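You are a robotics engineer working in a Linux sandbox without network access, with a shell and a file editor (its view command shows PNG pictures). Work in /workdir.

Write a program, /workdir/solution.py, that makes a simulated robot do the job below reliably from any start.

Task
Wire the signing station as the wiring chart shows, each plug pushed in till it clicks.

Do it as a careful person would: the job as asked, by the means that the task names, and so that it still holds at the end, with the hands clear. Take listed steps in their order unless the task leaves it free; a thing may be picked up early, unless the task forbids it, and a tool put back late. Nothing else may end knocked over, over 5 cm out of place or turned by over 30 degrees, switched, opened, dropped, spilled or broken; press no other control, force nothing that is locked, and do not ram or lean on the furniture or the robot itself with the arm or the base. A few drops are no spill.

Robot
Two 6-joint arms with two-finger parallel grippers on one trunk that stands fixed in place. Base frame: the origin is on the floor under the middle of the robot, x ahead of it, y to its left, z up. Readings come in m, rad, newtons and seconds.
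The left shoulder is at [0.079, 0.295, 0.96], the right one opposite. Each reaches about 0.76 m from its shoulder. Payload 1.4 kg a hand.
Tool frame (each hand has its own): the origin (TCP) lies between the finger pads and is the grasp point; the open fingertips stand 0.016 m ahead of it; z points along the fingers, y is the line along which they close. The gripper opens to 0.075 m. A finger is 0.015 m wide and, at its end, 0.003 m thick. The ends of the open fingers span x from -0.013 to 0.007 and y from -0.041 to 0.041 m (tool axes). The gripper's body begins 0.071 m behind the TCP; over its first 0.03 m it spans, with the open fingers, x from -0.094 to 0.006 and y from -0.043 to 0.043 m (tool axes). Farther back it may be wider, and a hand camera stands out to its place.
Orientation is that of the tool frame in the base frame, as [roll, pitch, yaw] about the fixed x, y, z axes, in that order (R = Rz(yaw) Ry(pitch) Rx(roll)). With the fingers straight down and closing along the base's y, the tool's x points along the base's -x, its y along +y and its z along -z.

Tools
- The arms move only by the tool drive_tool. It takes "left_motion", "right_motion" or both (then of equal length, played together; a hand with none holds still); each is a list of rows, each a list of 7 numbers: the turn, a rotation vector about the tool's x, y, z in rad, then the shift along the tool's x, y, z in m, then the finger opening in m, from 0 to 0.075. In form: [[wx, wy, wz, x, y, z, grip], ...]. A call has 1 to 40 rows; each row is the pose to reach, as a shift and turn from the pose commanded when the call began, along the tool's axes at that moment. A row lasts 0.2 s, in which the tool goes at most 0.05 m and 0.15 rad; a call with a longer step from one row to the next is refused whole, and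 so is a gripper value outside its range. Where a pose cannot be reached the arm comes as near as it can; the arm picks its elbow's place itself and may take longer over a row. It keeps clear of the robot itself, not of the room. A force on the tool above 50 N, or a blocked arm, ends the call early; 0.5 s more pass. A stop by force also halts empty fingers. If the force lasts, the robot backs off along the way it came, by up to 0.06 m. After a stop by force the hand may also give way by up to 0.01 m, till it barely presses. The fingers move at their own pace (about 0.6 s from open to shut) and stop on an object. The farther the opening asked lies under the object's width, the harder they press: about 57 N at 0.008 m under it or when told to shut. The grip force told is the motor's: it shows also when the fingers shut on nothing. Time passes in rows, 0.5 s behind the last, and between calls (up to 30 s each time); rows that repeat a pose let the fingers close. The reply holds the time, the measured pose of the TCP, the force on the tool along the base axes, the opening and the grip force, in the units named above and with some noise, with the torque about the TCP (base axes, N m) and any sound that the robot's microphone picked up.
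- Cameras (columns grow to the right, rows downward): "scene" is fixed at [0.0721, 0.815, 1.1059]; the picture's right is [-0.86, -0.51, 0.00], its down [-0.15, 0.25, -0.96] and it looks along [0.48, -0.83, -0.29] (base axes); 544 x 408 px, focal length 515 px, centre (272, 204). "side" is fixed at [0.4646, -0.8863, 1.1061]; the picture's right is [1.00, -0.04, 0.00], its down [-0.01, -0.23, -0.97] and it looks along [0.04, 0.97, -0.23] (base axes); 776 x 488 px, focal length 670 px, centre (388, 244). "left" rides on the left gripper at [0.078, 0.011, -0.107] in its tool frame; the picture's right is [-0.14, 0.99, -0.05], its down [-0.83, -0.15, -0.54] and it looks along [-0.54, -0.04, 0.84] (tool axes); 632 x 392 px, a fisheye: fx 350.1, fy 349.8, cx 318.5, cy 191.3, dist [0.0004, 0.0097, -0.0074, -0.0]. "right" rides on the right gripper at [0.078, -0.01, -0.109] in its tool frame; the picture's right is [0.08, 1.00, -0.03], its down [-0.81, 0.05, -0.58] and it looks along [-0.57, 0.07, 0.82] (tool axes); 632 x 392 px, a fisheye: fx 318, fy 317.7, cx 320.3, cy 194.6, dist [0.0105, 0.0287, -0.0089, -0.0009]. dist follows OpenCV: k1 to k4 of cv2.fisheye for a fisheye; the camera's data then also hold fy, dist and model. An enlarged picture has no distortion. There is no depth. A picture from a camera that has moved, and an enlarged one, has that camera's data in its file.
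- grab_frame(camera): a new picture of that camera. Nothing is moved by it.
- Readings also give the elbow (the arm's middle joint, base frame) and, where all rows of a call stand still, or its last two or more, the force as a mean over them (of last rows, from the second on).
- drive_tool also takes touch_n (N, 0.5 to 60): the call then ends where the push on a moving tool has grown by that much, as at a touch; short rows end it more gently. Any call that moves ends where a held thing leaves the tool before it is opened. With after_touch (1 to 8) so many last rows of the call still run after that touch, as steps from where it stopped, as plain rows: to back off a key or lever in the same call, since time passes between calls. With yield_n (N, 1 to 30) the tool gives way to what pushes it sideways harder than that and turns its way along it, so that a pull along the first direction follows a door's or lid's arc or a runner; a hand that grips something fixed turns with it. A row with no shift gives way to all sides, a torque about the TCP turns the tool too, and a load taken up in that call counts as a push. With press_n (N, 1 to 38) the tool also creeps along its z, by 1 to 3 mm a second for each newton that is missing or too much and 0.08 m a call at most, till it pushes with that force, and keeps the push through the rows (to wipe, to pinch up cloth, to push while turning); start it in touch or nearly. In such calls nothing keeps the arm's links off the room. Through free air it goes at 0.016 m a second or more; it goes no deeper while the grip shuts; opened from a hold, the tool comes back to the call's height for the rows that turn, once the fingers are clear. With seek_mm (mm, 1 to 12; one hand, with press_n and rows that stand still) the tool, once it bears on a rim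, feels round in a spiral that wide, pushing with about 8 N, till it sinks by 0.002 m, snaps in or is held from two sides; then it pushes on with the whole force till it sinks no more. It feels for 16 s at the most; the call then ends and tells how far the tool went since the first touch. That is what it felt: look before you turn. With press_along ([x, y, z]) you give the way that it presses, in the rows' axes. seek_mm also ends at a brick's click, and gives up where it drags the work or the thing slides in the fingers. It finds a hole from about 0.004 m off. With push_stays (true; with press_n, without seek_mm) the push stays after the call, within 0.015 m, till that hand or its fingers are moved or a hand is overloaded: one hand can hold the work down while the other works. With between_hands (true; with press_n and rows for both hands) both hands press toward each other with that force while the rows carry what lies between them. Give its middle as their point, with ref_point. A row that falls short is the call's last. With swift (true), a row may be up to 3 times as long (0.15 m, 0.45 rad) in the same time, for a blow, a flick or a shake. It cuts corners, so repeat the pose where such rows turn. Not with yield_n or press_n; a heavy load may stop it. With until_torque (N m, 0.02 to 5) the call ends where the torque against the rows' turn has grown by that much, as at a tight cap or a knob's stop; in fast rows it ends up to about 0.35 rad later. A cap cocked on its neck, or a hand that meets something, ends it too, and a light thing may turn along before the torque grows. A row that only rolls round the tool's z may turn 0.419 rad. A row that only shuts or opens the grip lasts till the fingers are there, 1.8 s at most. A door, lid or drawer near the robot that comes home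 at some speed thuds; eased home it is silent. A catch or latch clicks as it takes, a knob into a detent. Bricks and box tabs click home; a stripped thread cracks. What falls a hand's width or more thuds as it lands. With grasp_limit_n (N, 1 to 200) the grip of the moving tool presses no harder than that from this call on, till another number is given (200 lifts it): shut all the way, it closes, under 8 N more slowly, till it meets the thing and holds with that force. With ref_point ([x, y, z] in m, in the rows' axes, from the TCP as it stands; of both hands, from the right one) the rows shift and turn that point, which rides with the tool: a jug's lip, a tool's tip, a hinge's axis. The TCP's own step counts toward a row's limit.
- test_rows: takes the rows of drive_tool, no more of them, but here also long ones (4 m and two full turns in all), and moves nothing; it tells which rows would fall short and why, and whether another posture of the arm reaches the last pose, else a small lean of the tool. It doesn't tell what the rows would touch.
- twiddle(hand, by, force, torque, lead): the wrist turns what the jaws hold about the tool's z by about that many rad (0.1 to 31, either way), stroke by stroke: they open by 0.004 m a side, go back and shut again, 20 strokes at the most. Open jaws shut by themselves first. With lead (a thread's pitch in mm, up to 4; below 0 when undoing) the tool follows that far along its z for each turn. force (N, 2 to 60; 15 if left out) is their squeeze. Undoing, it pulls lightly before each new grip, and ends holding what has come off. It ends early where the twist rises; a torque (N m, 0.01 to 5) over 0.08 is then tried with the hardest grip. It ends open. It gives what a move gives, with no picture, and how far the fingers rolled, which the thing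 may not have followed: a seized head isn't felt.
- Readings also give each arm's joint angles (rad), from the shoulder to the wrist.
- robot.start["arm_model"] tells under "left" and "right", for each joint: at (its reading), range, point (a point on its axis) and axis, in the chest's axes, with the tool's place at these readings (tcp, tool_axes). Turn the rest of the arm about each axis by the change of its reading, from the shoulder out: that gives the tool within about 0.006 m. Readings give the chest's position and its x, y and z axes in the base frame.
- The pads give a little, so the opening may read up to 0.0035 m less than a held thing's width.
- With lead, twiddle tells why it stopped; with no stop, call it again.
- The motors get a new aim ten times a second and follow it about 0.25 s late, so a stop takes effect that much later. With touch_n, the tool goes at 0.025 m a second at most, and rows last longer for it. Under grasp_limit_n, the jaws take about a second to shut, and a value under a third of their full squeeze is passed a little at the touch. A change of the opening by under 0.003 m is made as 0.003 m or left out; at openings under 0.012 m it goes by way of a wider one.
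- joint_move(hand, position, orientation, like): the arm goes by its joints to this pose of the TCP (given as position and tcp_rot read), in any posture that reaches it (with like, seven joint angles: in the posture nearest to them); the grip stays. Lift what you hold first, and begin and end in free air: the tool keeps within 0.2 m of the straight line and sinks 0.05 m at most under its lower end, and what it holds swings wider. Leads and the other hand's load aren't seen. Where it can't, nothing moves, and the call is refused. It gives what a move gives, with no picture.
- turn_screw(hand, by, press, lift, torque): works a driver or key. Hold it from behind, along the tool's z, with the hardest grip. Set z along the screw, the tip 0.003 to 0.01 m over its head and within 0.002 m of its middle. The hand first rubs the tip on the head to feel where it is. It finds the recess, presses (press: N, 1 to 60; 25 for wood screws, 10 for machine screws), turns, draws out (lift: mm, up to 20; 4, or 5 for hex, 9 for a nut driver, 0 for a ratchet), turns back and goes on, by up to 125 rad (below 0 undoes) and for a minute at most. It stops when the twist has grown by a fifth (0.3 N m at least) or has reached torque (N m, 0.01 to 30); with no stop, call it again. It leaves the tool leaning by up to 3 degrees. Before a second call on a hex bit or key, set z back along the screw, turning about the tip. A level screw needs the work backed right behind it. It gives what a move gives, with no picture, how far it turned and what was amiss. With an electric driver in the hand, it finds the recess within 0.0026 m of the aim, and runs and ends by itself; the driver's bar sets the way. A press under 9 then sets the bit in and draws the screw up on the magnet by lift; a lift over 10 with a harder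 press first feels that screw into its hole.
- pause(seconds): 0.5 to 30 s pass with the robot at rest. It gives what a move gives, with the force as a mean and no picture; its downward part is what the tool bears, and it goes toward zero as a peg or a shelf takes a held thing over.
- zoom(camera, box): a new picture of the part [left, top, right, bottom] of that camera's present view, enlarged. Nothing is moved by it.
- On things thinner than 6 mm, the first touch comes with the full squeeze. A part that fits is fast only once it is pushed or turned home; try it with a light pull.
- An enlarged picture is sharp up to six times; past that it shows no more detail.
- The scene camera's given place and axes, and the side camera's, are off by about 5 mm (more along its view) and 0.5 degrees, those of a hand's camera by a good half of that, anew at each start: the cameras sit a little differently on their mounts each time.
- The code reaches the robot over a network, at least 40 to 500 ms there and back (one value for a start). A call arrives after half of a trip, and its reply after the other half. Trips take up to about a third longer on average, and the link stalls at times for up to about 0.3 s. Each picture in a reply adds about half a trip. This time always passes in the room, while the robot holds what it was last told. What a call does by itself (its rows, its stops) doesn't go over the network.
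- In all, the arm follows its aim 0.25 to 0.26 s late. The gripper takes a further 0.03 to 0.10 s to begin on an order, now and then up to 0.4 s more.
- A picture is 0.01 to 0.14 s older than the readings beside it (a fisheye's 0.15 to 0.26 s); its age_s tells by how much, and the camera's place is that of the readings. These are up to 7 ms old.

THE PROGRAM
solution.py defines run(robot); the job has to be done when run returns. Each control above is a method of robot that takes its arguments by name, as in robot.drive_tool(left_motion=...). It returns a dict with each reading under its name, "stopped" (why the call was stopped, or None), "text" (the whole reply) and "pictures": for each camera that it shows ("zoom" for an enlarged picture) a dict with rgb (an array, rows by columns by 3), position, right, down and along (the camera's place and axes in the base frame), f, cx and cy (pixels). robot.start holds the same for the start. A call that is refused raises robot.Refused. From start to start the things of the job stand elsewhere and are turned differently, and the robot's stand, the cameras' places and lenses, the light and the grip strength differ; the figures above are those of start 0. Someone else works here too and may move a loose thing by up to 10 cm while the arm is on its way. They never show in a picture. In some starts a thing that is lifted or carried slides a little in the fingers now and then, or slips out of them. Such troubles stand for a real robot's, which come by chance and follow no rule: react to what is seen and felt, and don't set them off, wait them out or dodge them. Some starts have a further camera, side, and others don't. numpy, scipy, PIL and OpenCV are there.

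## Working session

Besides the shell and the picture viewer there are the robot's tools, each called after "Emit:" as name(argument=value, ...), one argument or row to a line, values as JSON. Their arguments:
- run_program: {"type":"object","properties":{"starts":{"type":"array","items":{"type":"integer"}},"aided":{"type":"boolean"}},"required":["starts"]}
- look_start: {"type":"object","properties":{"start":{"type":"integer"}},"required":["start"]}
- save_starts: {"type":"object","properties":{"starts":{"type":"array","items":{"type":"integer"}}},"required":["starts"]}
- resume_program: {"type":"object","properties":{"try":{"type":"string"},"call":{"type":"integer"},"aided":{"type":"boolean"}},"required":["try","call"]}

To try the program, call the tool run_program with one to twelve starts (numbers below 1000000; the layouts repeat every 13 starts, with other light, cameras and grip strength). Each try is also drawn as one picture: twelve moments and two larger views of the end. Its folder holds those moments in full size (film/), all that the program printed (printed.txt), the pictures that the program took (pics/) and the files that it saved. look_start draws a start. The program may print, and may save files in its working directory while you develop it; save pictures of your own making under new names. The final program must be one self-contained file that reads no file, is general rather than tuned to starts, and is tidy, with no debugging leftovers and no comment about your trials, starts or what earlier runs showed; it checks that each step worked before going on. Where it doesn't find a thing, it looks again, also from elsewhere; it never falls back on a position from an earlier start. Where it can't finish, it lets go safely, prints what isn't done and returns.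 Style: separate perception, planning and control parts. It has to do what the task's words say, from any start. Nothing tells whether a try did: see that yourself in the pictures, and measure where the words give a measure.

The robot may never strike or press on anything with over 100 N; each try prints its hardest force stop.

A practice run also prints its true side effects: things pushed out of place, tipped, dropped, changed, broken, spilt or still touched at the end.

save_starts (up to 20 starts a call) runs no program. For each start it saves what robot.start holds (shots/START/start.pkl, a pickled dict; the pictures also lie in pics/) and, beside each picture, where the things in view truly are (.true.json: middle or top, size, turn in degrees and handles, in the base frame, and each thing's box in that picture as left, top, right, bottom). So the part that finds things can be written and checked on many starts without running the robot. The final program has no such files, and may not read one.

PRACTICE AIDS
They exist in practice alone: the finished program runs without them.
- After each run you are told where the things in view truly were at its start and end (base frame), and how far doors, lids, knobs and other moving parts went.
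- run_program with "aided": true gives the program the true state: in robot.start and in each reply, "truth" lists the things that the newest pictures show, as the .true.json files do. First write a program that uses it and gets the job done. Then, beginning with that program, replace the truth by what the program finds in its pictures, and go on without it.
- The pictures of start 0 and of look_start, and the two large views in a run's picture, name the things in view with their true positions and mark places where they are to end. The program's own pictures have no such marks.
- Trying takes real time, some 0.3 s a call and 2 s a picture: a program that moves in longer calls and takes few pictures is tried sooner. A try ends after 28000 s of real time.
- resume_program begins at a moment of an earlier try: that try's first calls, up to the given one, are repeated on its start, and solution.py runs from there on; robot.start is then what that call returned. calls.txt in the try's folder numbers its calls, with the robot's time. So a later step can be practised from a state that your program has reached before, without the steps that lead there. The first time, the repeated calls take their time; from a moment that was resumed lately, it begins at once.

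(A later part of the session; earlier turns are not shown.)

Emit:
run_program(
  starts=[100,101,102,103,104,105,106,107,108,109,110,111],
)

```text
start 100: the program ran to its end; ended at 601 s after 344 calls; force stops 0; side effects: none; picture: runs/026_start100/film.png
truly, at the start (base frame, m): white lead middle [0.317, 0.118, 0.744]; white plug middle [0.382, -0.064, 0.747], turned -98.0 degrees; white plug middle [0.452, 0.302, 0.747], turned -73.0 degrees; yellow lead middle [0.371, 0.039, 0.745]; yellow plug middle [0.466, 0.009, 0.748], turned -96.0 degrees; yellow plug middle [0.419, 0.07, 0.748], turned -98.0 degrees; red lead middle [0.216, -0.223, 0.744]; red plug middle [0.351, -0.131, 0.747], turned -105.0 degrees; red plug middle [0.321, -0.378, 0.747], turned -119.0 degrees; blue lead middle [0.314, -0.203, 0.745]; blue plug middle [0.386, -0.166, 0.749], turned -107.0 degrees; blue plug middle [0.384, -0.275, 0.749], turned -112.0 degrees; wiring chart middle [0.729, -0.175, 0.908], turned -98.0 degrees
truly, at the end (base frame, m): white lead middle [0.377, 0.098, 0.755]; white plug middle [0.477, -0.059, 0.779], turned -96.0 degrees; white plug middle [0.507, 0.23, 0.779], turned -96.0 degrees; yellow lead middle [0.418, 0.052, 0.772]; yellow plug middle [0.482, -0.012, 0.78], turned -97.0 degrees; yellow plug middle [0.492, 0.096, 0.779], turned -96.0 degrees; red lead middle [0.343, -0.242, 0.756]; red plug middle [0.472, -0.107, 0.779], turned -96.0 degrees; red plug middle [0.442, -0.389, 0.779], turned -96.0 degrees; blue lead middle [0.391, -0.204, 0.773]; blue plug middle [0.469, -0.154, 0.78], turned -95.0 degrees; blue plug middle [0.457, -0.267, 0.78], turned -96.0 degrees
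All plugs have clicked home.

start 101: the program ran to its end; ended at 528 s after 331 calls; force stops 0; side effects: none; picture: runs/026_start101/film.png
truly, at the start (base frame, m): white lead middle [0.276, 0.159, 0.741]; white plug middle [0.412, 0.004, 0.744], turned -105.0 degrees; white plug middle [0.378, 0.267, 0.744], turned -114.0 degrees; yellow lead middle [0.278, 0.124, 0.742]; yellow plug middle [0.362, 0.09, 0.745], turned -86.0 degrees; yellow plug middle [0.33, 0.203, 0.745], turned -61.0 degrees; red lead middle [0.245, -0.234, 0.741]; red plug middle [0.305, -0.075, 0.744], turned -112.0 degrees; red plug middle [0.381, -0.426, 0.744], turned -120.0 degrees; blue lead middle [0.337, -0.21, 0.742]; blue plug middle [0.404, -0.176, 0.746], turned -119.0 degrees; blue plug middle [0.409, -0.243, 0.746], turned -66.0 degrees
truly, at the end (base frame, m): white lead middle [0.363, 0.109, 0.752]; white plug middle [0.479, -0.032, 0.777], turned -90.0 degrees; white plug middle [0.479, 0.259, 0.777], turned -90.0 degrees; yellow lead middle [0.408, 0.068, 0.77]; yellow plug middle [0.479, 0.017, 0.777], turned -90.0 degrees; yellow plug middle [0.479, 0.124, 0.777], turned -90.0 degrees; red lead middle [0.362, -0.232, 0.753]; red plug middle [0.479, -0.08, 0.777], turned -90.0 degrees; red plug middle [0.48, -0.364, 0.777], turned -90.0 degrees; blue lead middle [0.409, -0.186, 0.768]; blue plug middle [0.482, -0.129, 0.777], turned -92.0 degrees; blue plug middle [0.482, -0.241, 0.778], turned -90.0 degrees
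All plugs have clicked home.

start 102: the program ran to its end; ended at 613 s after 353 calls; force stops 0; side effects: none; picture: runs/026_start102/film.png
truly, at the start (base frame, m): white lead middle [0.224, 0.285, 0.735]; white plug middle [0.32, 0.135, 0.738], turned -85.0 degrees; white plug middle [0.351, 0.381, 0.738], turned -124.0 degrees; yellow lead middle [0.329, 0.279, 0.735]; yellow plug middle [0.398, 0.245, 0.739], turned -86.0 degrees; yellow plug middle [0.407, 0.329, 0.739], turned -77.0 degrees; red lead middle [0.275, -0.13, 0.735]; red plug middle [0.35, 0.028, 0.738], turned -76.0 degrees; red plug middle [0.428, -0.241, 0.738], turned -61.0 degrees; blue lead middle [0.362, -0.085, 0.736]; blue plug middle [0.398, 0.01, 0.74], turned -49.0 degrees; blue plug middle [0.429, -0.077, 0.74], turned -23.0 degrees
truly, at the end (base frame, m): white lead middle [0.308, 0.281, 0.747]; white plug middle [0.449, 0.159, 0.772], turned -81.0 degrees; white plug middle [0.402, 0.444, 0.773], turned -80.0 degrees; yellow lead middle [0.362, 0.247, 0.765]; yellow plug middle [0.441, 0.209, 0.773], turned -81.0 degrees; yellow plug middle [0.424, 0.311, 0.773], turned -80.0 degrees; red lead middle [0.364, -0.04, 0.747]; red plug middle [0.458, 0.109, 0.773], turned -81.0 degrees; red plug middle [0.503, -0.171, 0.772], turned -80.0 degrees; blue lead middle [0.403, -0.005, 0.764]; blue plug middle [0.468, 0.059, 0.773], turned -81.0 degrees; blue plug middle [0.485, -0.049, 0.773], turned -79.0 degrees
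All plugs have clicked home.

start 103: the program ran to its end; ended at 530 s after 322 calls; force stops 0; side effects: none; picture: runs/026_start103/film.png
truly, at the start (base frame, m): white lead middle [0.296, 0.126, 0.741]; white plug middle [0.451, 0.019, 0.743], turned -69.0 degrees; white plug middle [0.379, 0.277, 0.743], turned -64.0 degrees; yellow lead middle [0.359, 0.146, 0.741]; yellow plug middle [0.426, 0.114, 0.744], turned -71.0 degrees; yellow plug middle [0.43, 0.2, 0.744], turned -86.0 degrees; red lead middle [0.304, -0.139, 0.741]; red plug middle [0.415, -0.018, 0.743], turned -101.0 degrees; red plug middle [0.441, -0.269, 0.743], turned -96.0 degrees; blue lead middle [0.361, -0.166, 0.741]; blue plug middle [0.373, -0.089, 0.745], turned -54.0 degrees; blue plug middle [0.461, -0.152, 0.745], turned -65.0 degrees
truly, at the end (base frame, m): white lead middle [0.392, 0.184, 0.751]; white plug middle [0.521, 0.036, 0.775], turned -85.0 degrees; white plug middle [0.492, 0.326, 0.775], turned -84.0 degrees; yellow lead middle [0.441, 0.13, 0.77]; yellow plug middle [0.516, 0.083, 0.776], turned -84.0 degrees; yellow plug middle [0.505, 0.192, 0.776], turned -84.0 degrees; red lead middle [0.422, -0.163, 0.752]; red plug middle [0.525, -0.011, 0.775], turned -84.0 degrees; red plug middle [0.554, -0.294, 0.775], turned -85.0 degrees; blue lead middle [0.466, -0.122, 0.767]; blue plug middle [0.532, -0.057, 0.775], turned -84.0 degrees; blue plug middle [0.543, -0.171, 0.775], turned -85.0 degrees
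All plugs have clicked home.

start 104: the program ran to its end; ended at 735 s after 350 calls; force stops 0; side effects: none; picture: runs/026_start104/film.png
truly, at the start (base frame, m): white lead middle [0.279, 0.134, 0.741]; white plug middle [0.427, 0.01, 0.743], turned -74.0 degrees; white plug middle [0.336, 0.352, 0.743], turned -39.0 degrees; yellow lead middle [0.377, 0.259, 0.741]; yellow plug middle [0.426, 0.189, 0.744], turned -104.0 degrees; yellow plug middle [0.467, 0.302, 0.744], turned -93.0 degrees; red lead middle [0.358, -0.11, 0.74]; red plug middle [0.407, 0.068, 0.743], turned -65.0 degrees; red plug middle [0.525, -0.189, 0.743], turned -65.0 degrees; blue lead middle [0.412, -0.106, 0.741]; blue plug middle [0.449, -0.012, 0.745], turned -52.0 degrees; blue plug middle [0.494, -0.116, 0.745], turned -48.0 degrees
truly, at the end (base frame, m): white lead middle [0.39, 0.241, 0.752]; white plug middle [0.536, 0.12, 0.776], turned -78.0 degrees; white plug middle [0.476, 0.405, 0.776], turned -78.0 degrees; yellow lead middle [0.445, 0.206, 0.771]; yellow plug middle [0.526, 0.168, 0.777], turned -79.0 degrees; yellow plug middle [0.504, 0.273, 0.777], turned -79.0 degrees; red lead middle [0.459, -0.088, 0.753]; red plug middle [0.545, 0.073, 0.776], turned -78.0 degrees; red plug middle [0.602, -0.205, 0.776], turned -79.0 degrees; blue lead middle [0.497, -0.043, 0.769]; blue plug middle [0.557, 0.026, 0.777], turned -78.0 degrees; blue plug middle [0.579, -0.084, 0.777], turned -77.0 degrees
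All plugs have clicked home.

start 105: the program ran to its end; ended at 625 s after 356 calls; force stops 0; side effects: none; picture: runs/026_start105/film.png
truly, at the start (base frame, m): white lead middle [0.255, 0.165, 0.744]; white plug middle [0.416, 0.097, 0.747], turned -89.0 degrees; white plug middle [0.32, 0.322, 0.747], turned -73.0 degrees; yellow lead middle [0.394, 0.177, 0.745]; yellow plug middle [0.466, 0.181, 0.748], turned -36.0 degrees; yellow plug middle [0.444, 0.231, 0.748], turned -89.0 degrees; red lead middle [0.31, -0.232, 0.745]; red plug middle [0.367, -0.067, 0.748], turned -79.0 degrees; red plug middle [0.452, -0.286, 0.747], turned -40.0 degrees; blue lead middle [0.337, -0.089, 0.745]; blue plug middle [0.43, -0.057, 0.749], turned -109.0 degrees; blue plug middle [0.376, -0.178, 0.749], turned -127.0 degrees; tumbler middle [0.513, 0.541, 0.788], turned 145.0 degrees
truly, at the end (base frame, m): white lead middle [0.363, 0.169, 0.755]; white plug middle [0.493, 0.057, 0.779], turned -81.0 degrees; white plug middle [0.445, 0.344, 0.78], turned -80.0 degrees; yellow lead middle [0.407, 0.147, 0.772]; yellow plug middle [0.486, 0.104, 0.78], turned -80.0 degrees; yellow plug middle [0.467, 0.211, 0.78], turned -80.0 degrees; red lead middle [0.409, -0.147, 0.756]; red plug middle [0.501, 0.01, 0.779], turned -80.0 degrees; red plug middle [0.548, -0.27, 0.779], turned -81.0 degrees; blue lead middle [0.45, -0.109, 0.774]; blue plug middle [0.511, -0.036, 0.78], turned -80.0 degrees; blue plug middle [0.53, -0.148, 0.78], turned -81.0 degrees; tumbler middle [0.513, 0.541, 0.788], turned 145.0 degrees
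All plugs have clicked home.

start 106: the program ran to its end; ended at 733 s after 366 calls; force stops 0; side effects: none; picture: runs/026_start106/film.png
truly, at the start (base frame, m): white lead middle [0.317, 0.133, 0.752]; white plug middle [0.322, -0.053, 0.755], turned -143.0 degrees; white plug middle [0.446, 0.152, 0.755], turned -143.0 degrees; yellow lead middle [0.362, 0.064, 0.752]; yellow plug middle [0.388, -0.006, 0.755], turned -113.0 degrees; yellow plug middle [0.43, 0.039, 0.755], turned -159.0 degrees; red lead middle [0.262, -0.21, 0.752]; red plug middle [0.429, -0.128, 0.755], turned -106.0 degrees; red plug middle [0.318, -0.387, 0.755], turned -130.0 degrees; blue lead middle [0.376, -0.233, 0.753]; blue plug middle [0.456, -0.243, 0.756], turned -135.0 degrees; blue plug middle [0.403, -0.325, 0.756], turned -147.0 degrees; tumbler middle [0.645, -0.429, 0.796], turned 89.0 degrees; wiring chart middle [0.731, -0.128, 0.908], turned -102.0 degrees
truly, at the end (base frame, m): white lead middle [0.406, 0.062, 0.762]; white plug middle [0.475, -0.106, 0.787], turned -102.0 degrees; white plug middle [0.535, 0.18, 0.787], turned -102.0 degrees; yellow lead middle [0.428, 0.008, 0.78]; yellow plug middle [0.484, -0.06, 0.787], turned -102.0 degrees; yellow plug middle [0.507, 0.048, 0.787], turned -102.0 degrees; red lead middle [0.323, -0.27, 0.764]; red plug middle [0.465, -0.151, 0.786], turned -102.0 degrees; red plug middle [0.406, -0.43, 0.787], turned -102.0 degrees; blue lead middle [0.375, -0.239, 0.779]; blue plug middle [0.457, -0.197, 0.787], turned -102.0 degrees; blue plug middle [0.432, -0.309, 0.787], turned -103.0 degrees
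All plugs have clicked home.

start 107: the program ran to its end; ended at 689 s after 356 calls; force stops 0; side effects: none; picture: runs/026_start107/film.png
truly, at the start (base frame, m): white lead middle [0.286, 0.312, 0.739]; white plug middle [0.444, 0.196, 0.742], turned -88.0 degrees; white plug middle [0.374, 0.437, 0.742], turned -89.0 degrees; yellow lead middle [0.349, 0.332, 0.739]; yellow plug middle [0.422, 0.302, 0.742], turned -73.0 degrees; yellow plug middle [0.417, 0.397, 0.742], turned -71.0 degrees; red lead middle [0.432, 0.01, 0.739]; red plug middle [0.541, 0.151, 0.742], turned -133.0 degrees; red plug middle [0.496, -0.137, 0.742], turned -60.0 degrees; blue lead middle [0.463, -0.009, 0.741]; blue plug middle [0.508, 0.003, 0.743], turned -130.0 degrees; blue plug middle [0.557, -0.027, 0.743], turned -74.0 degrees; toilet cleaner bottle middle [0.681, -0.33, 0.87], turned -167.0 degrees
truly, at the end (base frame, m): white lead middle [0.386, 0.301, 0.751]; white plug middle [0.533, 0.185, 0.776], turned -76.0 degrees; white plug middle [0.463, 0.466, 0.776], turned -76.0 degrees; yellow lead middle [0.439, 0.268, 0.768]; yellow plug middle [0.521, 0.233, 0.776], turned -76.0 degrees; yellow plug middle [0.496, 0.335, 0.776], turned -76.0 degrees; red lead middle [0.463, -0.031, 0.751]; red plug middle [0.545, 0.137, 0.776], turned -76.0 degrees; red plug middle [0.614, -0.138, 0.775], turned -75.0 degrees; blue lead middle [0.502, 0.016, 0.767]; blue plug middle [0.559, 0.089, 0.776], turned -76.0 degrees; blue plug middle [0.586, -0.018, 0.776], turned -75.0 degrees; tumbler middle [0.392, 0.667, 0.782], turned 18.0 degrees
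All plugs have clicked home.

start 108: the program ran to its end; ended at 958 s after 496 calls; force stops 0; side effects: none; picture: runs/026_start108/film.png
truly, at the start (base frame, m): white lead middle [0.271, 0.287, 0.749]; white plug middle [0.465, 0.26, 0.752], turned -60.0 degrees; white plug middle [0.296, 0.428, 0.752], turned -80.0 degrees; yellow lead middle [0.326, 0.273, 0.749]; yellow plug middle [0.403, 0.303, 0.752], turned -30.0 degrees; yellow plug middle [0.331, 0.362, 0.752], turned -38.0 degrees; red lead middle [0.297, -0.041, 0.749]; red plug middle [0.328, 0.097, 0.752], turned -95.0 degrees; red plug middle [0.485, -0.18, 0.752], turned -106.0 degrees; blue lead middle [0.385, 0.049, 0.749]; blue plug middle [0.455, 0.073, 0.753], turned -115.0 degrees; blue plug middle [0.459, 0.016, 0.753], turned -75.0 degrees; oven cleaner can middle [0.524, -0.354, 0.854], turned -18.0 degrees; vacuum flask middle [0.625, 0.572, 0.879], turned 99.0 degrees
truly, at the end (base frame, m): white lead middle [0.365, 0.291, 0.759]; white plug middle [0.509, 0.178, 0.784], turned -78.0 degrees; white plug middle [0.449, 0.462, 0.784], turned -78.0 degrees; yellow lead middle [0.418, 0.263, 0.779]; yellow plug middle [0.499, 0.226, 0.785], turned -78.0 degrees; yellow plug middle [0.477, 0.33, 0.785], turned -78.0 degrees; red lead middle [0.435, -0.033, 0.761]; red plug middle [0.519, 0.13, 0.785], turned -78.0 degrees; red plug middle [0.578, -0.147, 0.785], turned -77.0 degrees; blue lead middle [0.471, 0.013, 0.777]; blue plug middle [0.531, 0.083, 0.785], turned -78.0 degrees; blue plug middle [0.554, -0.026, 0.785], turned -77.0 degrees; oven cleaner can middle [0.524, -0.354, 0.854], turned -18.0 degrees; vacuum flask middle [0.625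, 0.572, 0.879], turned 99.0 degrees
All plugs have clicked home.

start 109: the program ran to its end; ended at 600 s after 358 calls; force stops 0; side effects: none; picture: runs/026_start109/film.png
truly, at the start (base frame, m): white lead middle [0.44, 0.163, 0.751]; white plug middle [0.466, -0.016, 0.754], turned -119.0 degrees; white plug middle [0.544, 0.256, 0.754], turned -107.0 degrees; yellow lead middle [0.337, 0.107, 0.752]; yellow plug middle [0.364, 0.023, 0.755], turned -144.0 degrees; yellow plug middle [0.414, 0.087, 0.755], turned -136.0 degrees; red lead middle [0.253, -0.175, 0.751]; red plug middle [0.442, -0.092, 0.754], turned -105.0 degrees; red plug middle [0.262, -0.369, 0.754], turned -130.0 degrees; blue lead middle [0.348, -0.242, 0.752]; blue plug middle [0.421, -0.291, 0.756], turned -162.0 degrees; blue plug middle [0.34, -0.325, 0.756], turned -144.0 degrees
truly, at the end (base frame, m): white lead middle [0.447, 0.087, 0.765]; white plug middle [0.494, -0.089, 0.788], turned -103.0 degrees; white plug middle [0.56, 0.193, 0.787], turned -102.0 degrees; yellow lead middle [0.448, 0.025, 0.78]; yellow plug middle [0.506, -0.042, 0.788], turned -103.0 degrees; yellow plug middle [0.53, 0.062, 0.788], turned -103.0 degrees; red lead middle [0.338, -0.244, 0.764]; red plug middle [0.483, -0.137, 0.788], turned -103.0 degrees; red plug middle [0.418, -0.413, 0.788], turned -104.0 degrees; blue lead middle [0.389, -0.223, 0.78]; blue plug middle [0.474, -0.185, 0.788], turned -103.0 degrees; blue plug middle [0.448, -0.294, 0.788], turned -103.0 degrees
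All plugs have clicked home.

start 110: the program ran to its end; ended at 591 s after 362 calls; force stops 0; side effects: none; picture: runs/026_start110/film.png
truly, at the start (base frame, m): white lead middle [0.212, 0.268, 0.736]; white plug middle [0.335, 0.157, 0.739], turned -65.0 degrees; white plug middle [0.307, 0.381, 0.739], turned -123.0 degrees; yellow lead middle [0.339, 0.27, 0.737]; yellow plug middle [0.426, 0.252, 0.74], turned -73.0 degrees; yellow plug middle [0.392, 0.294, 0.74], turned -114.0 degrees; red lead middle [0.323, -0.101, 0.736]; red plug middle [0.39, 0.048, 0.739], turned -79.0 degrees; red plug middle [0.492, -0.181, 0.739], turned -76.0 degrees; blue lead middle [0.37, -0.073, 0.737]; blue plug middle [0.416, 0.001, 0.741], turned -81.0 degrees; blue plug middle [0.463, -0.107, 0.741], turned -76.0 degrees
truly, at the end (base frame, m): white lead middle [0.348, 0.268, 0.747]; white plug middle [0.484, 0.147, 0.773], turned -82.0 degrees; white plug middle [0.444, 0.434, 0.773], turned -81.0 degrees; yellow lead middle [0.399, 0.238, 0.766]; yellow plug middle [0.478, 0.197, 0.774], turned -82.0 degrees; yellow plug middle [0.463, 0.301, 0.773], turned -82.0 degrees; red lead middle [0.396, -0.058, 0.749]; red plug middle [0.492, 0.098, 0.773], turned -82.0 degrees; red plug middle [0.532, -0.183, 0.774], turned -82.0 degrees; blue lead middle [0.436, -0.018, 0.764]; blue plug middle [0.501, 0.049, 0.773], turned -83.0 degrees; blue plug middle [0.516, -0.06, 0.774], turned -81.0 degrees; cream cleaner middle [0.475, 0.645, 0.841], turned -36.0 degrees
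All plugs have clicked home.

start 111: the program ran to its end; ended at 661 s after 359 calls; force stops 0; side effects: none; picture: runs/026_start111/film.png
truly, at the start (base frame, m): white lead middle [0.322, 0.366, 0.747]; white plug middle [0.339, 0.184, 0.75], turned -110.0 degrees; white plug middle [0.484, 0.415, 0.75], turned -153.0 degrees; yellow lead middle [0.355, 0.306, 0.747]; yellow plug middle [0.397, 0.239, 0.75], turned -104.0 degrees; yellow plug middle [0.448, 0.327, 0.75], turned -107.0 degrees; red lead middle [0.306, -0.072, 0.747]; red plug middle [0.402, 0.119, 0.75], turned -61.0 degrees; red plug middle [0.409, -0.156, 0.75], turned -42.0 degrees; blue lead middle [0.351, 0.027, 0.748]; blue plug middle [0.443, 0.038, 0.751], turned -122.0 degrees; blue plug middle [0.384, -0.059, 0.751], turned -120.0 degrees
truly, at the end (base frame, m): white lead middle [0.374, 0.285, 0.758]; white plug middle [0.506, 0.157, 0.782], turned -83.0 degrees; white plug middle [0.478, 0.447, 0.783], turned -84.0 degrees; yellow lead middle [0.426, 0.252, 0.777]; yellow plug middle [0.502, 0.205, 0.783], turned -84.0 degrees; yellow plug middle [0.491, 0.313, 0.783], turned -84.0 degrees; red lead middle [0.409, -0.039, 0.759]; red plug middle [0.512, 0.11, 0.783], turned -84.0 degrees; red plug middle [0.54, -0.173, 0.783], turned -83.0 degrees; blue lead middle [0.452, -0.001, 0.776]; blue plug middle [0.518, 0.062, 0.783], turned -85.0 degrees; blue plug middle [0.529, -0.05, 0.783], turned -84.0 degrees
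All plugs have clicked home.
```

```bash
cd /workdir && export OMP_NUM_THREADS=1 OPENBLAS_NUM_THREADS=1; python dev/sm.py runs/026_* 2>&1 | cut -c1-330; ls shots | wc -l; ls shots/0 shots/0/pics; grep -c NUMERIC runs/026_*/dbg.txt | grep -v ':0'
```

```text
== runs/026_start100
S2:2 
63 WIRE yellow 1 l p8.0 c-0.8 ttd(-1.0)h7XhhXhhh snap@s0 h s-0.5S5:2 S3:2 
== runs/026_start101
S2:2 S3:2 
126 WIRE blue 6 r p8.0 c-0.8 ttd(-0.6)h6 snap@w1 h s0.4S5:1 
== runs/026_start102
S2:2 S1:2 
182 WIRE blue 5 l p8.0 c-0.8 ttd(-0.4)h9 snap@w1 h s-0.3S7:1 
224 WIRE red 7 r p8.0 c-0.8 ttd(-0.7)h5 snap@w4 h s-0.9S3:2 r5
== runs/026_start103
S2:2 S1:2 
151 WIRE red 4 r p5.0 c-0.2 tttd(-1.2)h5Xh4 snap@s0 h s-0.9S7:1 
230 WIRE white 3 l p5.4 c-0.8 ttd(-1.2)h5Xhhh snap@s0 h s-1.6S0:1 
== runs/026_start104
S2:2 S1:2 
168 WIRE blue 5 l p8.0 c-0.8 ttd(-0.5)h9 snap@w2 h s0.2S4:2 
289 WIRE white 0 l p8.0 c-0.8 ttd(-0.8)h11 snap@w1 h s-1.2 s-1.2 s-0.1 s-0.1 s-0.8 s-0.7 s-0.2 s0.0 s0.5
== runs/026_start105
S2:2 S3:2 
59 SHIFT yellow 2 l p8.0 c-0.5 [-0.021 0.152] [-0.085 0.102] (2.1) s sS2:2 S1:2 
214 WIRE blue 6 r p8.0 c-0.8 ttd(-0.4)h6 snap@w3 h s0.5S7:1 
285 WIRE white 0 l p8.0 c-0.8 ttd(-0.6)h6XhhhXhh snap@s0 h s0.3 s0.5 s-0.8 s-0.5 s-1.4 s-1.0 s-0.6 s1.1 s0.4
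== runs/026_start106
S2:2 S4:2 
173 SHIFT blue 5 r p8.0 c-0.2 [-0.007 -0.115] [-0.085 -0.07 ] (2.7) s sS5:2 S6:2 
191 WIRE blue 6 r p8.0 c-0.8 ttd(-0.6)h8 snap@w1 h s-0.3 s sS5:1 
232 WIRE blue 5 r p8.0 c-0.8 ttd(-0.8)h8 snap@w1 h s0.8S7:1 
== runs/026_start107
S2:2 S4:2 
24 SHIFT red 4 l p8.0 c-0.2 [-0.019 -0.011] [-0.085 -0.025] (1.8)S2:2 S3:2 
223 WIRE red 4 l p8.0 c-0.8 ttd(-0.5)h5Xh4 snap@s0 h s-0.4S7:1 
== runs/026_start108
S2:2 S3:2 
22 WIRE white 3 l p8.0 c-0.8 ttd(-1.1)h10Xh6 snap@s0 h s-1.4S2:2 
178 WIRE blue 6 r p8.0 c-0.8 tttd(-0.5)h6Xh7Xh8Xh5Xh6X <283:the plug does not go in>  s sS6:1 
424 SHIFT white 0 l p8.0 c-1.7 [-0.172 0.313] [-0.085 0.315] (16.5) s sS0:1 
440 WIRE white 0 l p8.0 c-0.8 ttd(-1.1)h8 snap@w1 h s-0.6 s0.1 s0.1 s-0.6 s-2.0 s-0.9 s-0.4 s-0.2 s0.5
== runs/026_start109
S2:2 S4:2 
249 SHIFT red 7 r p8.0 c-1.7 [-0.177 -0.303] [-0.085 -0.307] (16.4) s sS7:1 
301 WIRE white 0 l p8.0 c-0.8 tttd(-0.5)h7 snap@w2 h s-1.5 s-1.3 s-0.4 s-0.1 s-0.5 s0.7 s-0.7 s-0.3 s0.3
== runs/026_start110
S2:2 
299 SHIFT white 0 l p8.0 c-1.7 [-0.157 0.279] [-0.085 0.315] (17.1) s sS0:1 
== runs/026_start111
S2:2 S1:2 
92 WIRE blue 5 l p8.0 c-0.8 ttd(-0.6)h5 snap@w1 h s0.5S6:1 
238 WIRE white 3 l p8.0 c-0.8 ttd(-0.6)h10 snap@w4 h s-1.0S0:1 
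288 SHIFT white 0 l p8.0 c-0.5 [-0.02 0.278] [-0.085 0.315] (2.7) s sS0:1 
20
shots/0:
pics
start.pkl

shots/0/pics:
000_left.json
000_left.png
000_left.true.json
000_right.json
000_right.png
000_right.true.json
000_scene.json
000_scene.png
000_scene.true.json
000_side.json
000_side.png
000_side.true.json
```

View /workdir/runs/026_start108/film.png

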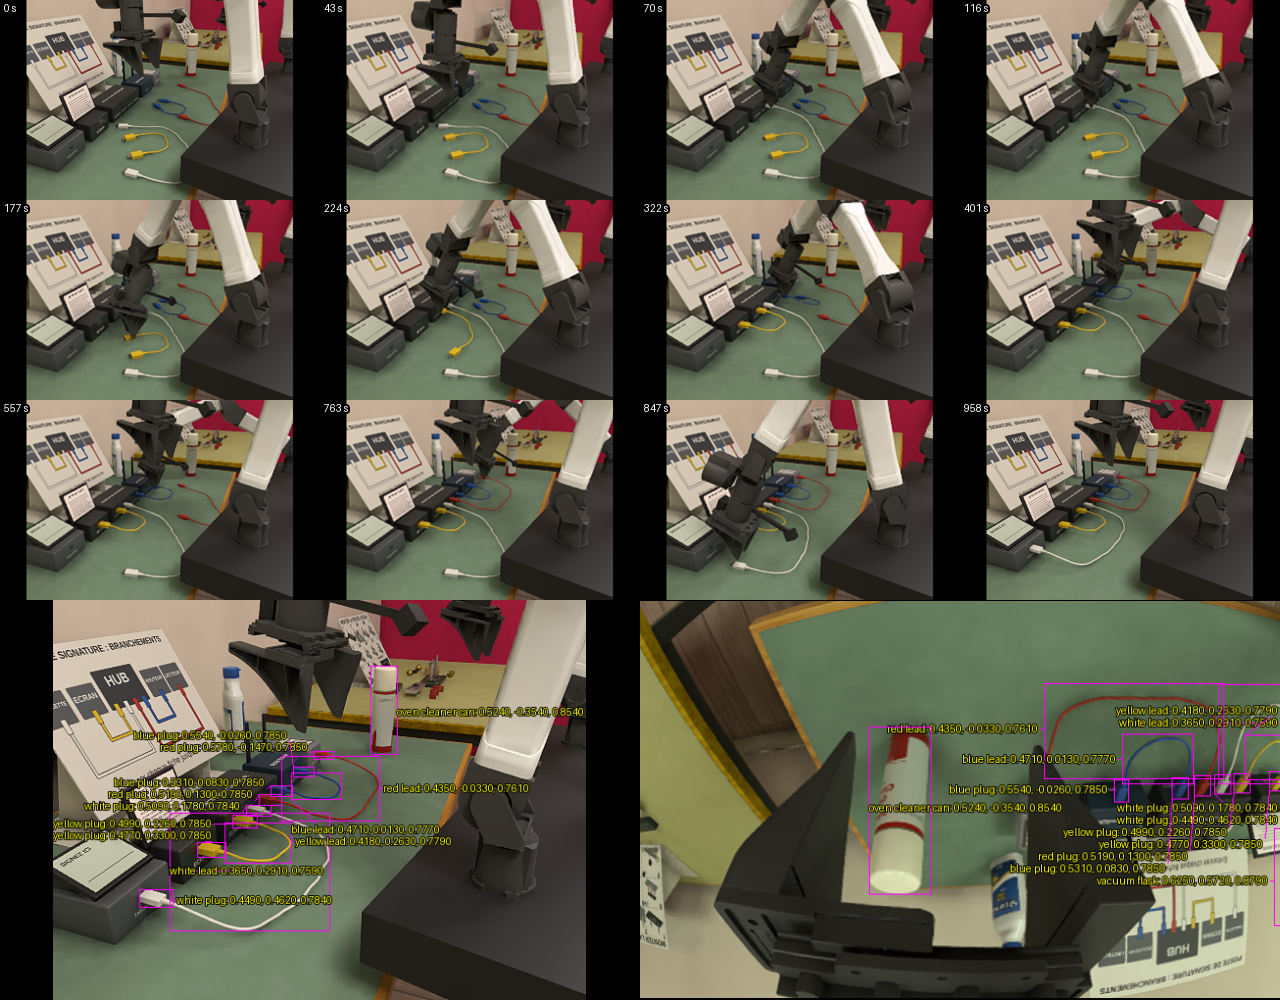

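```bash
cd /workdir && awk -F'[][]' '$2>=178 && $2<=325' runs/026_start108/dbg.txt | grep -v -e '\] look' -e '\] test' | cut -c1-200 | sed -e 's/  */ /g' | grep -v -e 'PUSH 0' -e 'PUSH 1 ' | head -90
```

```text
[178] WIRE blue 6 right [-0.07 -0.156 0.006] play 8.0 cost -0.8
[180] TAKE 40 1.0 miss [ 0.347 -1.365 0.803] at [ -70.027 -156.678 6.653] [-0.547 0.057 0.473] [ 0.471 -0.623 -0.4 ]
[182] TAKE 14 0.99 miss [ 3.047 -0.539 1.774] at [ -70.573 -156.865 6.88 ] [-0.952 0.194 0.233] [-0.6 -0.375 1.3 ]
[184] TAKE 14 1.0 miss [ 1.232 -1.427 0.704] at [ -70.324 -156.717 6.856] [-0.586 0.17 0.473] [-0.486 -1.222 0.8 ]
[186] TAKE 0 1.0 miss [ 0.396 -1.819 -1.762] at [ -71.076 -156.271 6.817] [-0.096 0.218 0.37 ] [-0.097 0.022 1.8 ]
[187] GAP -0.5
[189] HELD 1.0 tip [-46.03 26.058 -18.454] rpy [-0.534 1.979 0.67 ] inhand [-1.504 -0.036 1.81 0.057 0.284 -0.07 ] kin [-45.113 25.838 -17.528] F [-0.15 0.24 -2.1 ]
[191] HELD 1.0 tip [-26.869 2.51 -4.364] rpy [-0.167 0.858 0.124] inhand [-1.598 -0.046 1.852 0.029 0.559 -0.042] kin [-26.233 -0.236 -4.461] F [-2.578 -0.946 -0.1 ]
[193] HELD 0.87 tip [-3.61 3.168 -0.737] rpy [0.192 0.009 0.241] inhand [-1.656 -0.044 1.932 0.032 0.267 -0.06 ] kin [-3.309 0.816 -1.127] F [-4.486 -1.237 0.4 ]
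[195] HELD 0.9 tip [-1.461 0.626 5.711] rpy [-0.222 -7.295 0.264] inhand [-1.487 -0.002 2.909 -0.002 -6.752 0.026] kin [-1.216 -0.943 5.475] F [-3.96 -0.752 1. ]
[197] HELD 0.9 tip [-0.434 0.082 0.741] rpy [-0.054 0.28 0.017] inhand [-1.561 -0.002 2.981 0.061 -6.627 0.013] kin [-0.19 -1.527 0.445] F [-4.849 -1.07 -0.9 ]
[200] PUSH 4 
[203] HELD 0.87 tip [ 1.281 -0.705 -2.439] rpy [0.582 1.608 0.539] inhand [-1.632 -0.013 3.015 0.063 -6.415 -0.001] kin [ 1.491 -1.268 -2.385] F [0.043 0.195 0.4 ]
[203] MISSED
[207] HELD 0.9 tip [-0.607 0.863 -0.814] rpy [-0.044 -0.449 0.248] inhand [-1.673 -0.011 3.088 0.031 -6.823 0.011] kin [-0.526 -0.259 -1.083] F [-4.163 -1.232 -0.1 ]
[209] HELD 0.93 tip [-2.678 1.183 -0.29 ] rpy [ 0.214 0.132 -0.02 ] inhand [-1.718 -0.019 3.122 0.048 -6.8 0.005] kin [-2.718 0.126 -0.699] F [-4.444 -1.583 0.2 ]
[211] HELD 0.95 tip [-3.372 0.117 -0.859] rpy [ 0.029 -1.038 -0.238] inhand [-1.743 -0.019 3.301 0.064 -7.8 0.012] kin [-3.36 -0.9 -1.228] F [-5.841 -1.894 -0.1 ]
[213] HELD 0.95 tip [-1.61 0.329 -2.058] rpy [-0.321 1.123 0.123] inhand [-1.827 -0.029 3.227 0.136 -6.844 -0.012] kin [-1.517 -0.545 -2.273] F [-5.232 -1.928 -0.2 ]
[215] HELD 0.9 tip [-1.51 0.054 -1.613] rpy [-0.12 0.885 0.076] inhand [-1.858 -0.022 3.137 0.053 -6.149 -0.004] kin [-1.426 -0.809 -1.977] F [-6.102 -1.229 -0.2 ]
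[218] PUSH 4 
[221] HELD 0.88 tip [ 1.372 0.024 -0.588] rpy [0.977 1.376 0.859] inhand [-1.875 -0.035 3.201 0.093 -6.654 -0.011] kin [ 1.774 -0.325 -0.393] F [0.625 0.99 0. ]
[224] HELD 0.83 tip [ 1.101 0.468 -7.652] rpy [0.231 1.502 0.211] inhand [-1.914 -0.044 3.199 0.088 -6.634 -0.005] kin [ 1.565 -0.511 -7.423] F [-2.6 -0.662 -0.2 ]
[224] MISSED
[228] HELD 0.85 tip [-3.217 0.923 1.624] rpy [-0.042 -0.498 0.059] inhand [-1.925 -0.029 3.292 0.082 -6.961 0.002] kin [-3.311 0.401 1.356] F [-5.408 -0.871 -0.9 ]
[230] HELD 0.88 tip [-0.111 -1.023 1.747] rpy [ 0.013 0.03 -0.142] inhand [-1.956 -0.029 3.306 0.063 -6.933 -0.007] kin [ 0.04 -1.694 1.808] F [-5.438 -1.48 0. ]
[232] HELD 0.88 tip [-1.233 -0.913 1.228] rpy [-0.045 0.485 -0.008] inhand [-1.983 -0.031 3.333 0.078 -6.888 -0.018] kin [-1.126 -1.171 1.349] F [-4.843 -1.099 0. ]
[234] HELD 0.88 tip [-2.09 -1.009 0.831] rpy [-0.082 -0.068 -0.161] inhand [-2.029 -0.021 3.352 0.021 -6.84 0.005] kin [-2.058 -1.257 0.787] F [-4.965 -2.608 0.8 ]
[236] HELD 0.88 tip [-1.697 0.939 0.97 ] rpy [0.278 0.292 0.305] inhand [-2.056 -0.032 3.35 0.09 -6.86 -0.013] kin [-1.473 0.448 1.177] F [-4.964 -2.61 0.1 ]
[238] HELD 0.85 tip [-0.238 -0.792 0.445] rpy [-0.127 0.059 -0.155] inhand [-2.062 -0.048 3.37 0.088 -6.731 -0.019] kin [-0.058 -0.845 0.615] F [-6.849 -2.817 0.2 ]
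[241] PUSH 4 
[244] HELD 0.9 tip [1.072 0.129 0.935] rpy [0.674 1.048 0.784] inhand [-2.107 -0.038 3.398 0.075 -6.729 0.003] kin [0.9 0.826 0.973] F [-7.069 -0.52 1.2 ]
[247] HELD 0.88 tip [ 0.511 0.21 -10.577] rpy [0.016 0.916 0.159] inhand [-2.101 -0.038 3.375 0.052 -6.925 0.011] kin [ 1.431 -0.39 -10.013] F [3.04 1.287 0.9 ]
[247] MISSED
[251] HELD 0.9 tip [-1.503 0.645 0.811] rpy [-0.009 0.158 -0.014] inhand [-2.116 -0.048 3.391 0.153 -6.88 -0.036] kin [-1.612 0.355 0.569] F [-4.884 -1.299 0.1 ]
[253] HELD 0.88 tip [-2.013 0.866 -0.686] rpy [ 0.137 0.169 -0.066] inhand [-2.12 -0.04 3.391 0.089 -6.847 -0.024] kin [-2.046 0.493 -0.869] F [-5.576 -1.662 0.1 ]
[255] HELD 0.9 tip [-1.797 0.12 -0.746] rpy [-0.122 -0.111 -0.001] inhand [-2.115 -0.04 3.366 0.034 -6.773 0.007] kin [-1.921 0.123 -1.035] F [-5.56 -0.643 0.6 ]
[257] HELD 0.93 tip [-0.671 0.576 -0.139] rpy [-0.126 -0.077 -0.188] inhand [-2.12 -0.033 3.4 0.034 -6.81 0.015] kin [-0.718 0.373 -0.234] F [-5.226 -1.943 0.4 ]
[260] PUSH 4 
[263] HELD 0.93 tip [ 0.913 1.934 -3.035] rpy [0.85 1.613 0.872] inhand [-2.123 -0.028 3.313 0.098 -6.315 -0.016] kin [ 0.977 2.661 -2.774] F [-1.411 0.099 1.1 ]
[263] MISSED
[267] HELD 0.85 tip [-1.786 -1.723 1.584] rpy [ 0.069 -0.966 0.064] inhand [-2.124 -0.026 3.466 0.033 -7.093 0.014] kin [-1.756 -2.183 1.467] F [-5.017 -2.398 0.2 ]
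[269] HELD 0.85 tip [-2.21 -0.471 -0.874] rpy [ 0.125 0.473 -0.093] inhand [-2.146 -0.038 3.438 0.091 -6.82 -0.018] kin [-2.287 -0.936 -1.126] F [-5.805 -1.309 0. ]
[271] HELD 0.93 tip [-1.827 -1.911 0.666] rpy [-0.244 -0.135 -0.125] inhand [-2.133 -0.044 3.441 0.105 -7.16 -0.022] kin [-1.842 -2.097 0.577] F [-4.526 -1.074 0.3 ]
[273] HELD 0.88 tip [-1.891 -1.16 -1.699] rpy [-0.29 1.098 -0.012] inhand [-2.154 -0.034 3.368 0.012 -6.348 -0.002] kin [-1.881 -1.515 -1.823] F [-4.736 -2.052 0. ]
[275] HELD 0.85 tip [-1.703 -1.242 0.568] rpy [ 0.171 -1.072 -0.162] inhand [-2.12 -0.042 3.468 0.069 -7.28 -0.016] kin [-1.97 -1.574 0.113] F [-5.371 -1.201 1. ]
[278] PUSH 4 
[281] HELD 0.93 tip [ 0.77 -0.019 -2.815] rpy [ 0.927 -1.783 0.91 ] inhand [-2.094 -0.021 3.748 0.052 -9.537 0.009] kin [ 1.063 0.174 -2.621] F [-4.77 -0.307 -0.3 ]
[281] MISSED
[283] SETBACK the plug does not go in
[288] SEATED 6 0.14 None
[288] SEATED 6 0.18 None
[290] SURVEY 6 1 {4: [-0.21, -0.016, -0.292], 7: [-0.114, -0.322, -0.507], 6: [-0.046, -0.191, -0.179]}
[291] WIRE blue 6 right [-0.046 -0.191 0.006] play 8.0 cost -0.8
[293] TAKE 40 1.0 miss [ 1.308 -0.917 0.777] at [ -45.984 -191.565 6.9 ] [ -0.856 0.386 -11.163] [-0.14 -0.175 0.4 ]
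[295] TAKE 14 1.0 miss [ 0.531 0.36 -0.734] at [ -46.409 -191.644 7.174] [ -1.686 0.795 -11.175] [-0.929 -0.517 2.1 ]
[297] TAKE 0 0.99 miss [1.17 0.119 1.256] at [ -45.803 -191.688 7.313] [ -1.458 0.625 -11.168] [ 0.468 -0.202 0.7 ]
[299] TAKE 0 1.0 miss [ 0.886 -0.285 -1.202] at [ -46.407 -191.654 7.596] [ -1.109 0.787 -11.262] [-1.082 -0.28 1.6 ]
[300] GAP -0.5
[302] HELD 0.95 tip [-19.77 -12.763 -8.186] rpy [ -0.221 1.519 -10.788] inhand [-1.96 -0.003 1.249 -0.04 1.06 0.1 ] kin [-18.94 -13.089 -7.362] F [ 1.124 0.476 -2.3 ]
[304] HELD 1.0 tip [-24.422 -3.579 -3.307] rpy [-0.132 0.655 -0.642] inhand [-2.05 -0.014 1.293 0.05 1.355 0.031] kin [-23.943 -1.309 -1.912] F [ 5.223 1.951 -0.4 ]
[306] HELD 1.0 tip [-3.366 0.837 -0.611] rpy [-0.221 0.063 0.128] inhand [-2.169 -0.035 1.361 0.037 1.052 -0.017] kin [-3.279 -0.102 -0.707] F [-4.588 -1.372 0.2 ]
[308] HELD 1.0 tip [-1.972 0.179 0.206] rpy [0.104 0.117 0.239] inhand [-2.292 -0.029 1.374 -0.068 1.03 0.042] kin [-1.891 -0.473 0.197] F [-5.287 -0.813 0.2 ]
[311] PUSH 4 
[314] HELD 0.98 tip [7.6 0.144 0.596] rpy [ 0.747 -0.19 0.577] inhand [-2.325 -0.059 1.488 0.059 1.084 -0.087] kin [7.422 0.246 0.468] F [-4.002 -0.065 0.7 ]
[315] REPLY drive_tool {'heard': 'snap'}
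[315] PUSH s0 snap 18.35920675235385 [-21.091 -2.039 -0.7 ]
[317] HELD 0.66 tip [13.178 0.045 0.491] rpy [0.315 0.1 0.494] inhand [-2.372 -0.056 1.509 -0.018 1.214 -0.006] kin [13.416 -0.969 0.523] F [-5.28 -0.304 0.8 ]
[321] SEATED 6 0.99 (array([0.292, 0.426, 0.17 ]), array([-0.391, -1.678, 0.201]))
[323] SURVEY 4 2 {4: [-0.209, -0.017, -0.289], 7: [-0.114, -0.323, -0.51]}
```

```bash
cd /workdir && cat dev/pv.py; cat dev/pz.py; cat dev/en.py
```

```text
# pv.py COLS SCALE RUN:sel,sel RUN:sel ...   sel = tag | n | n-m
import sys; sys.path.insert(0,'dev')
from sw import *
def stream(f):
    f=open(f,'rb')
    while True:
        try: yield pickle.load(f)
        except (EOFError,pickle.UnpicklingError): return
def pic(e):
    p=mk(e);p.camera=e['camera'];p.tool=p.camera@inverse(p.mount);p.sockets=e.get('sockets',[]);return p
def select(specs):
    for a in specs:
        d,sel=a.split(':');sel=sel.split(',');R=[range(int(s.split('-')[0]),int(s.split('-')[-1])+1) for s in sel if s[0].isdigit()]
        d=d if 'start' in d else d.replace('_','_start')
        for e in stream(f'runs/{d}/pp.pkl'):
            if e['tag'] in sel or any(e['n'] in r for r in R): e['run']=d;yield e
if __name__=='__main__':
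    ims=[];lab=[]
    for e in select(sys.argv[3:]):
        ims.append(cv2.resize(overlay(pic(e),e['scale'],[Plug(c,e['scale'],P) for c,P in e.get('plugs',[])],True),(632,632)));lab.append(f"{e['run'][9:]} {e['n']} {e['tag']}")
    mont(ims,int(sys.argv[1]),'v/a.png',float(sys.argv[2]),lab)
# pz.py COLS RUN:sel... zoomed crops around the first plug
import sys; sys.path.insert(0,'dev')
from pv import *
def crop(p,g,size=380,r=.02,img=None):
    c,d=p.project(g.middle);R=r*p.focal/d;k=size/(2*R);M=np.array([[k,0,size/2-k*c[0]],[0,k,size/2-k*c[1]]])
    im=cv2.warpAffine(show(p.rgb if img is None else img)[::-1,::-1].copy(),M,(size,size),flags=cv2.INTER_CUBIC);m=lambda u:u*k+M[:,2]
    dots(im,m(p.project(g.outline(p.camera[:3,3])[:,0])[0]),(255,0,255),.6);dots(im,m(p.project(g.parts()[1][4:])[0]),(255,255,0),1);dots(im,m(p.project(np.concatenate(finger_parts(p.gap)),p.mount)[0]),(0,255,0),1)
    return im[::-1,::-1].copy()
if __name__=='__main__':
    ims=[];lab=[]
    for e in select(sys.argv[2:]):
        c,P=e['plugs'][0];ims.append(crop(pic(e),Plug(c,e['scale'],P)));lab.append(f"{e['run'][9:]} {e['n']} {e['tag']}")
    mont(ims,int(sys.argv[1]),'v/a.png',1,lab)
# en.py [-a] dirs : state before and after each entry attempt (only plugs with a miss unless -a)
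import sys,re
A='-a' in sys.argv
def f(l,k):
    return ' '.join('%5.1f'%float(x) for x in re.search(k+r' \[([^\]]*)\]',l).group(1).split())
for d in [a for a in sys.argv[1:] if a!='-a']:
    L=open(d+'/dbg.txt').read().split('\n');out=[];
    for i,l in enumerate(L+['] WIRE x x x']):
        if '] WIRE' in l:
            if out and (A or any('MISS' in o for o in out)): print(d[-7:],head);print('\n'.join(out))
            out=[];head=' '.join(l.split()[2:5])
        if re.search(r'\] PUSH 0\b',l) and i+8<len(L):
            b=next(j for j in range(i,0,-1) if 'HELD' in L[j]);a=next((j for j in range(i,len(L)) if 'HELD' in L[j]),b)
            rim=lambda j:re.search(r'm\d+\.\d (\[[^\]]*\])',L[j-1]).group(1).replace(', ','')
            out.append(f"{L[b].split()[0]} {f(L[b],'tip')} rpy{f(L[b],'rpy')} {rim(b):6} ->{f(L[a],'tip')} {rim(a):6}"+(' MISS' if 'MISSED' in L[a+1] else ''))
```

```bash
cd /workdir && export OMP_NUM_THREADS=1 OPENBLAS_NUM_THREADS=1; python dev/pz.py 4 026_108:191,193,195,197,203,215,244,308
```

```text
(no output)
```

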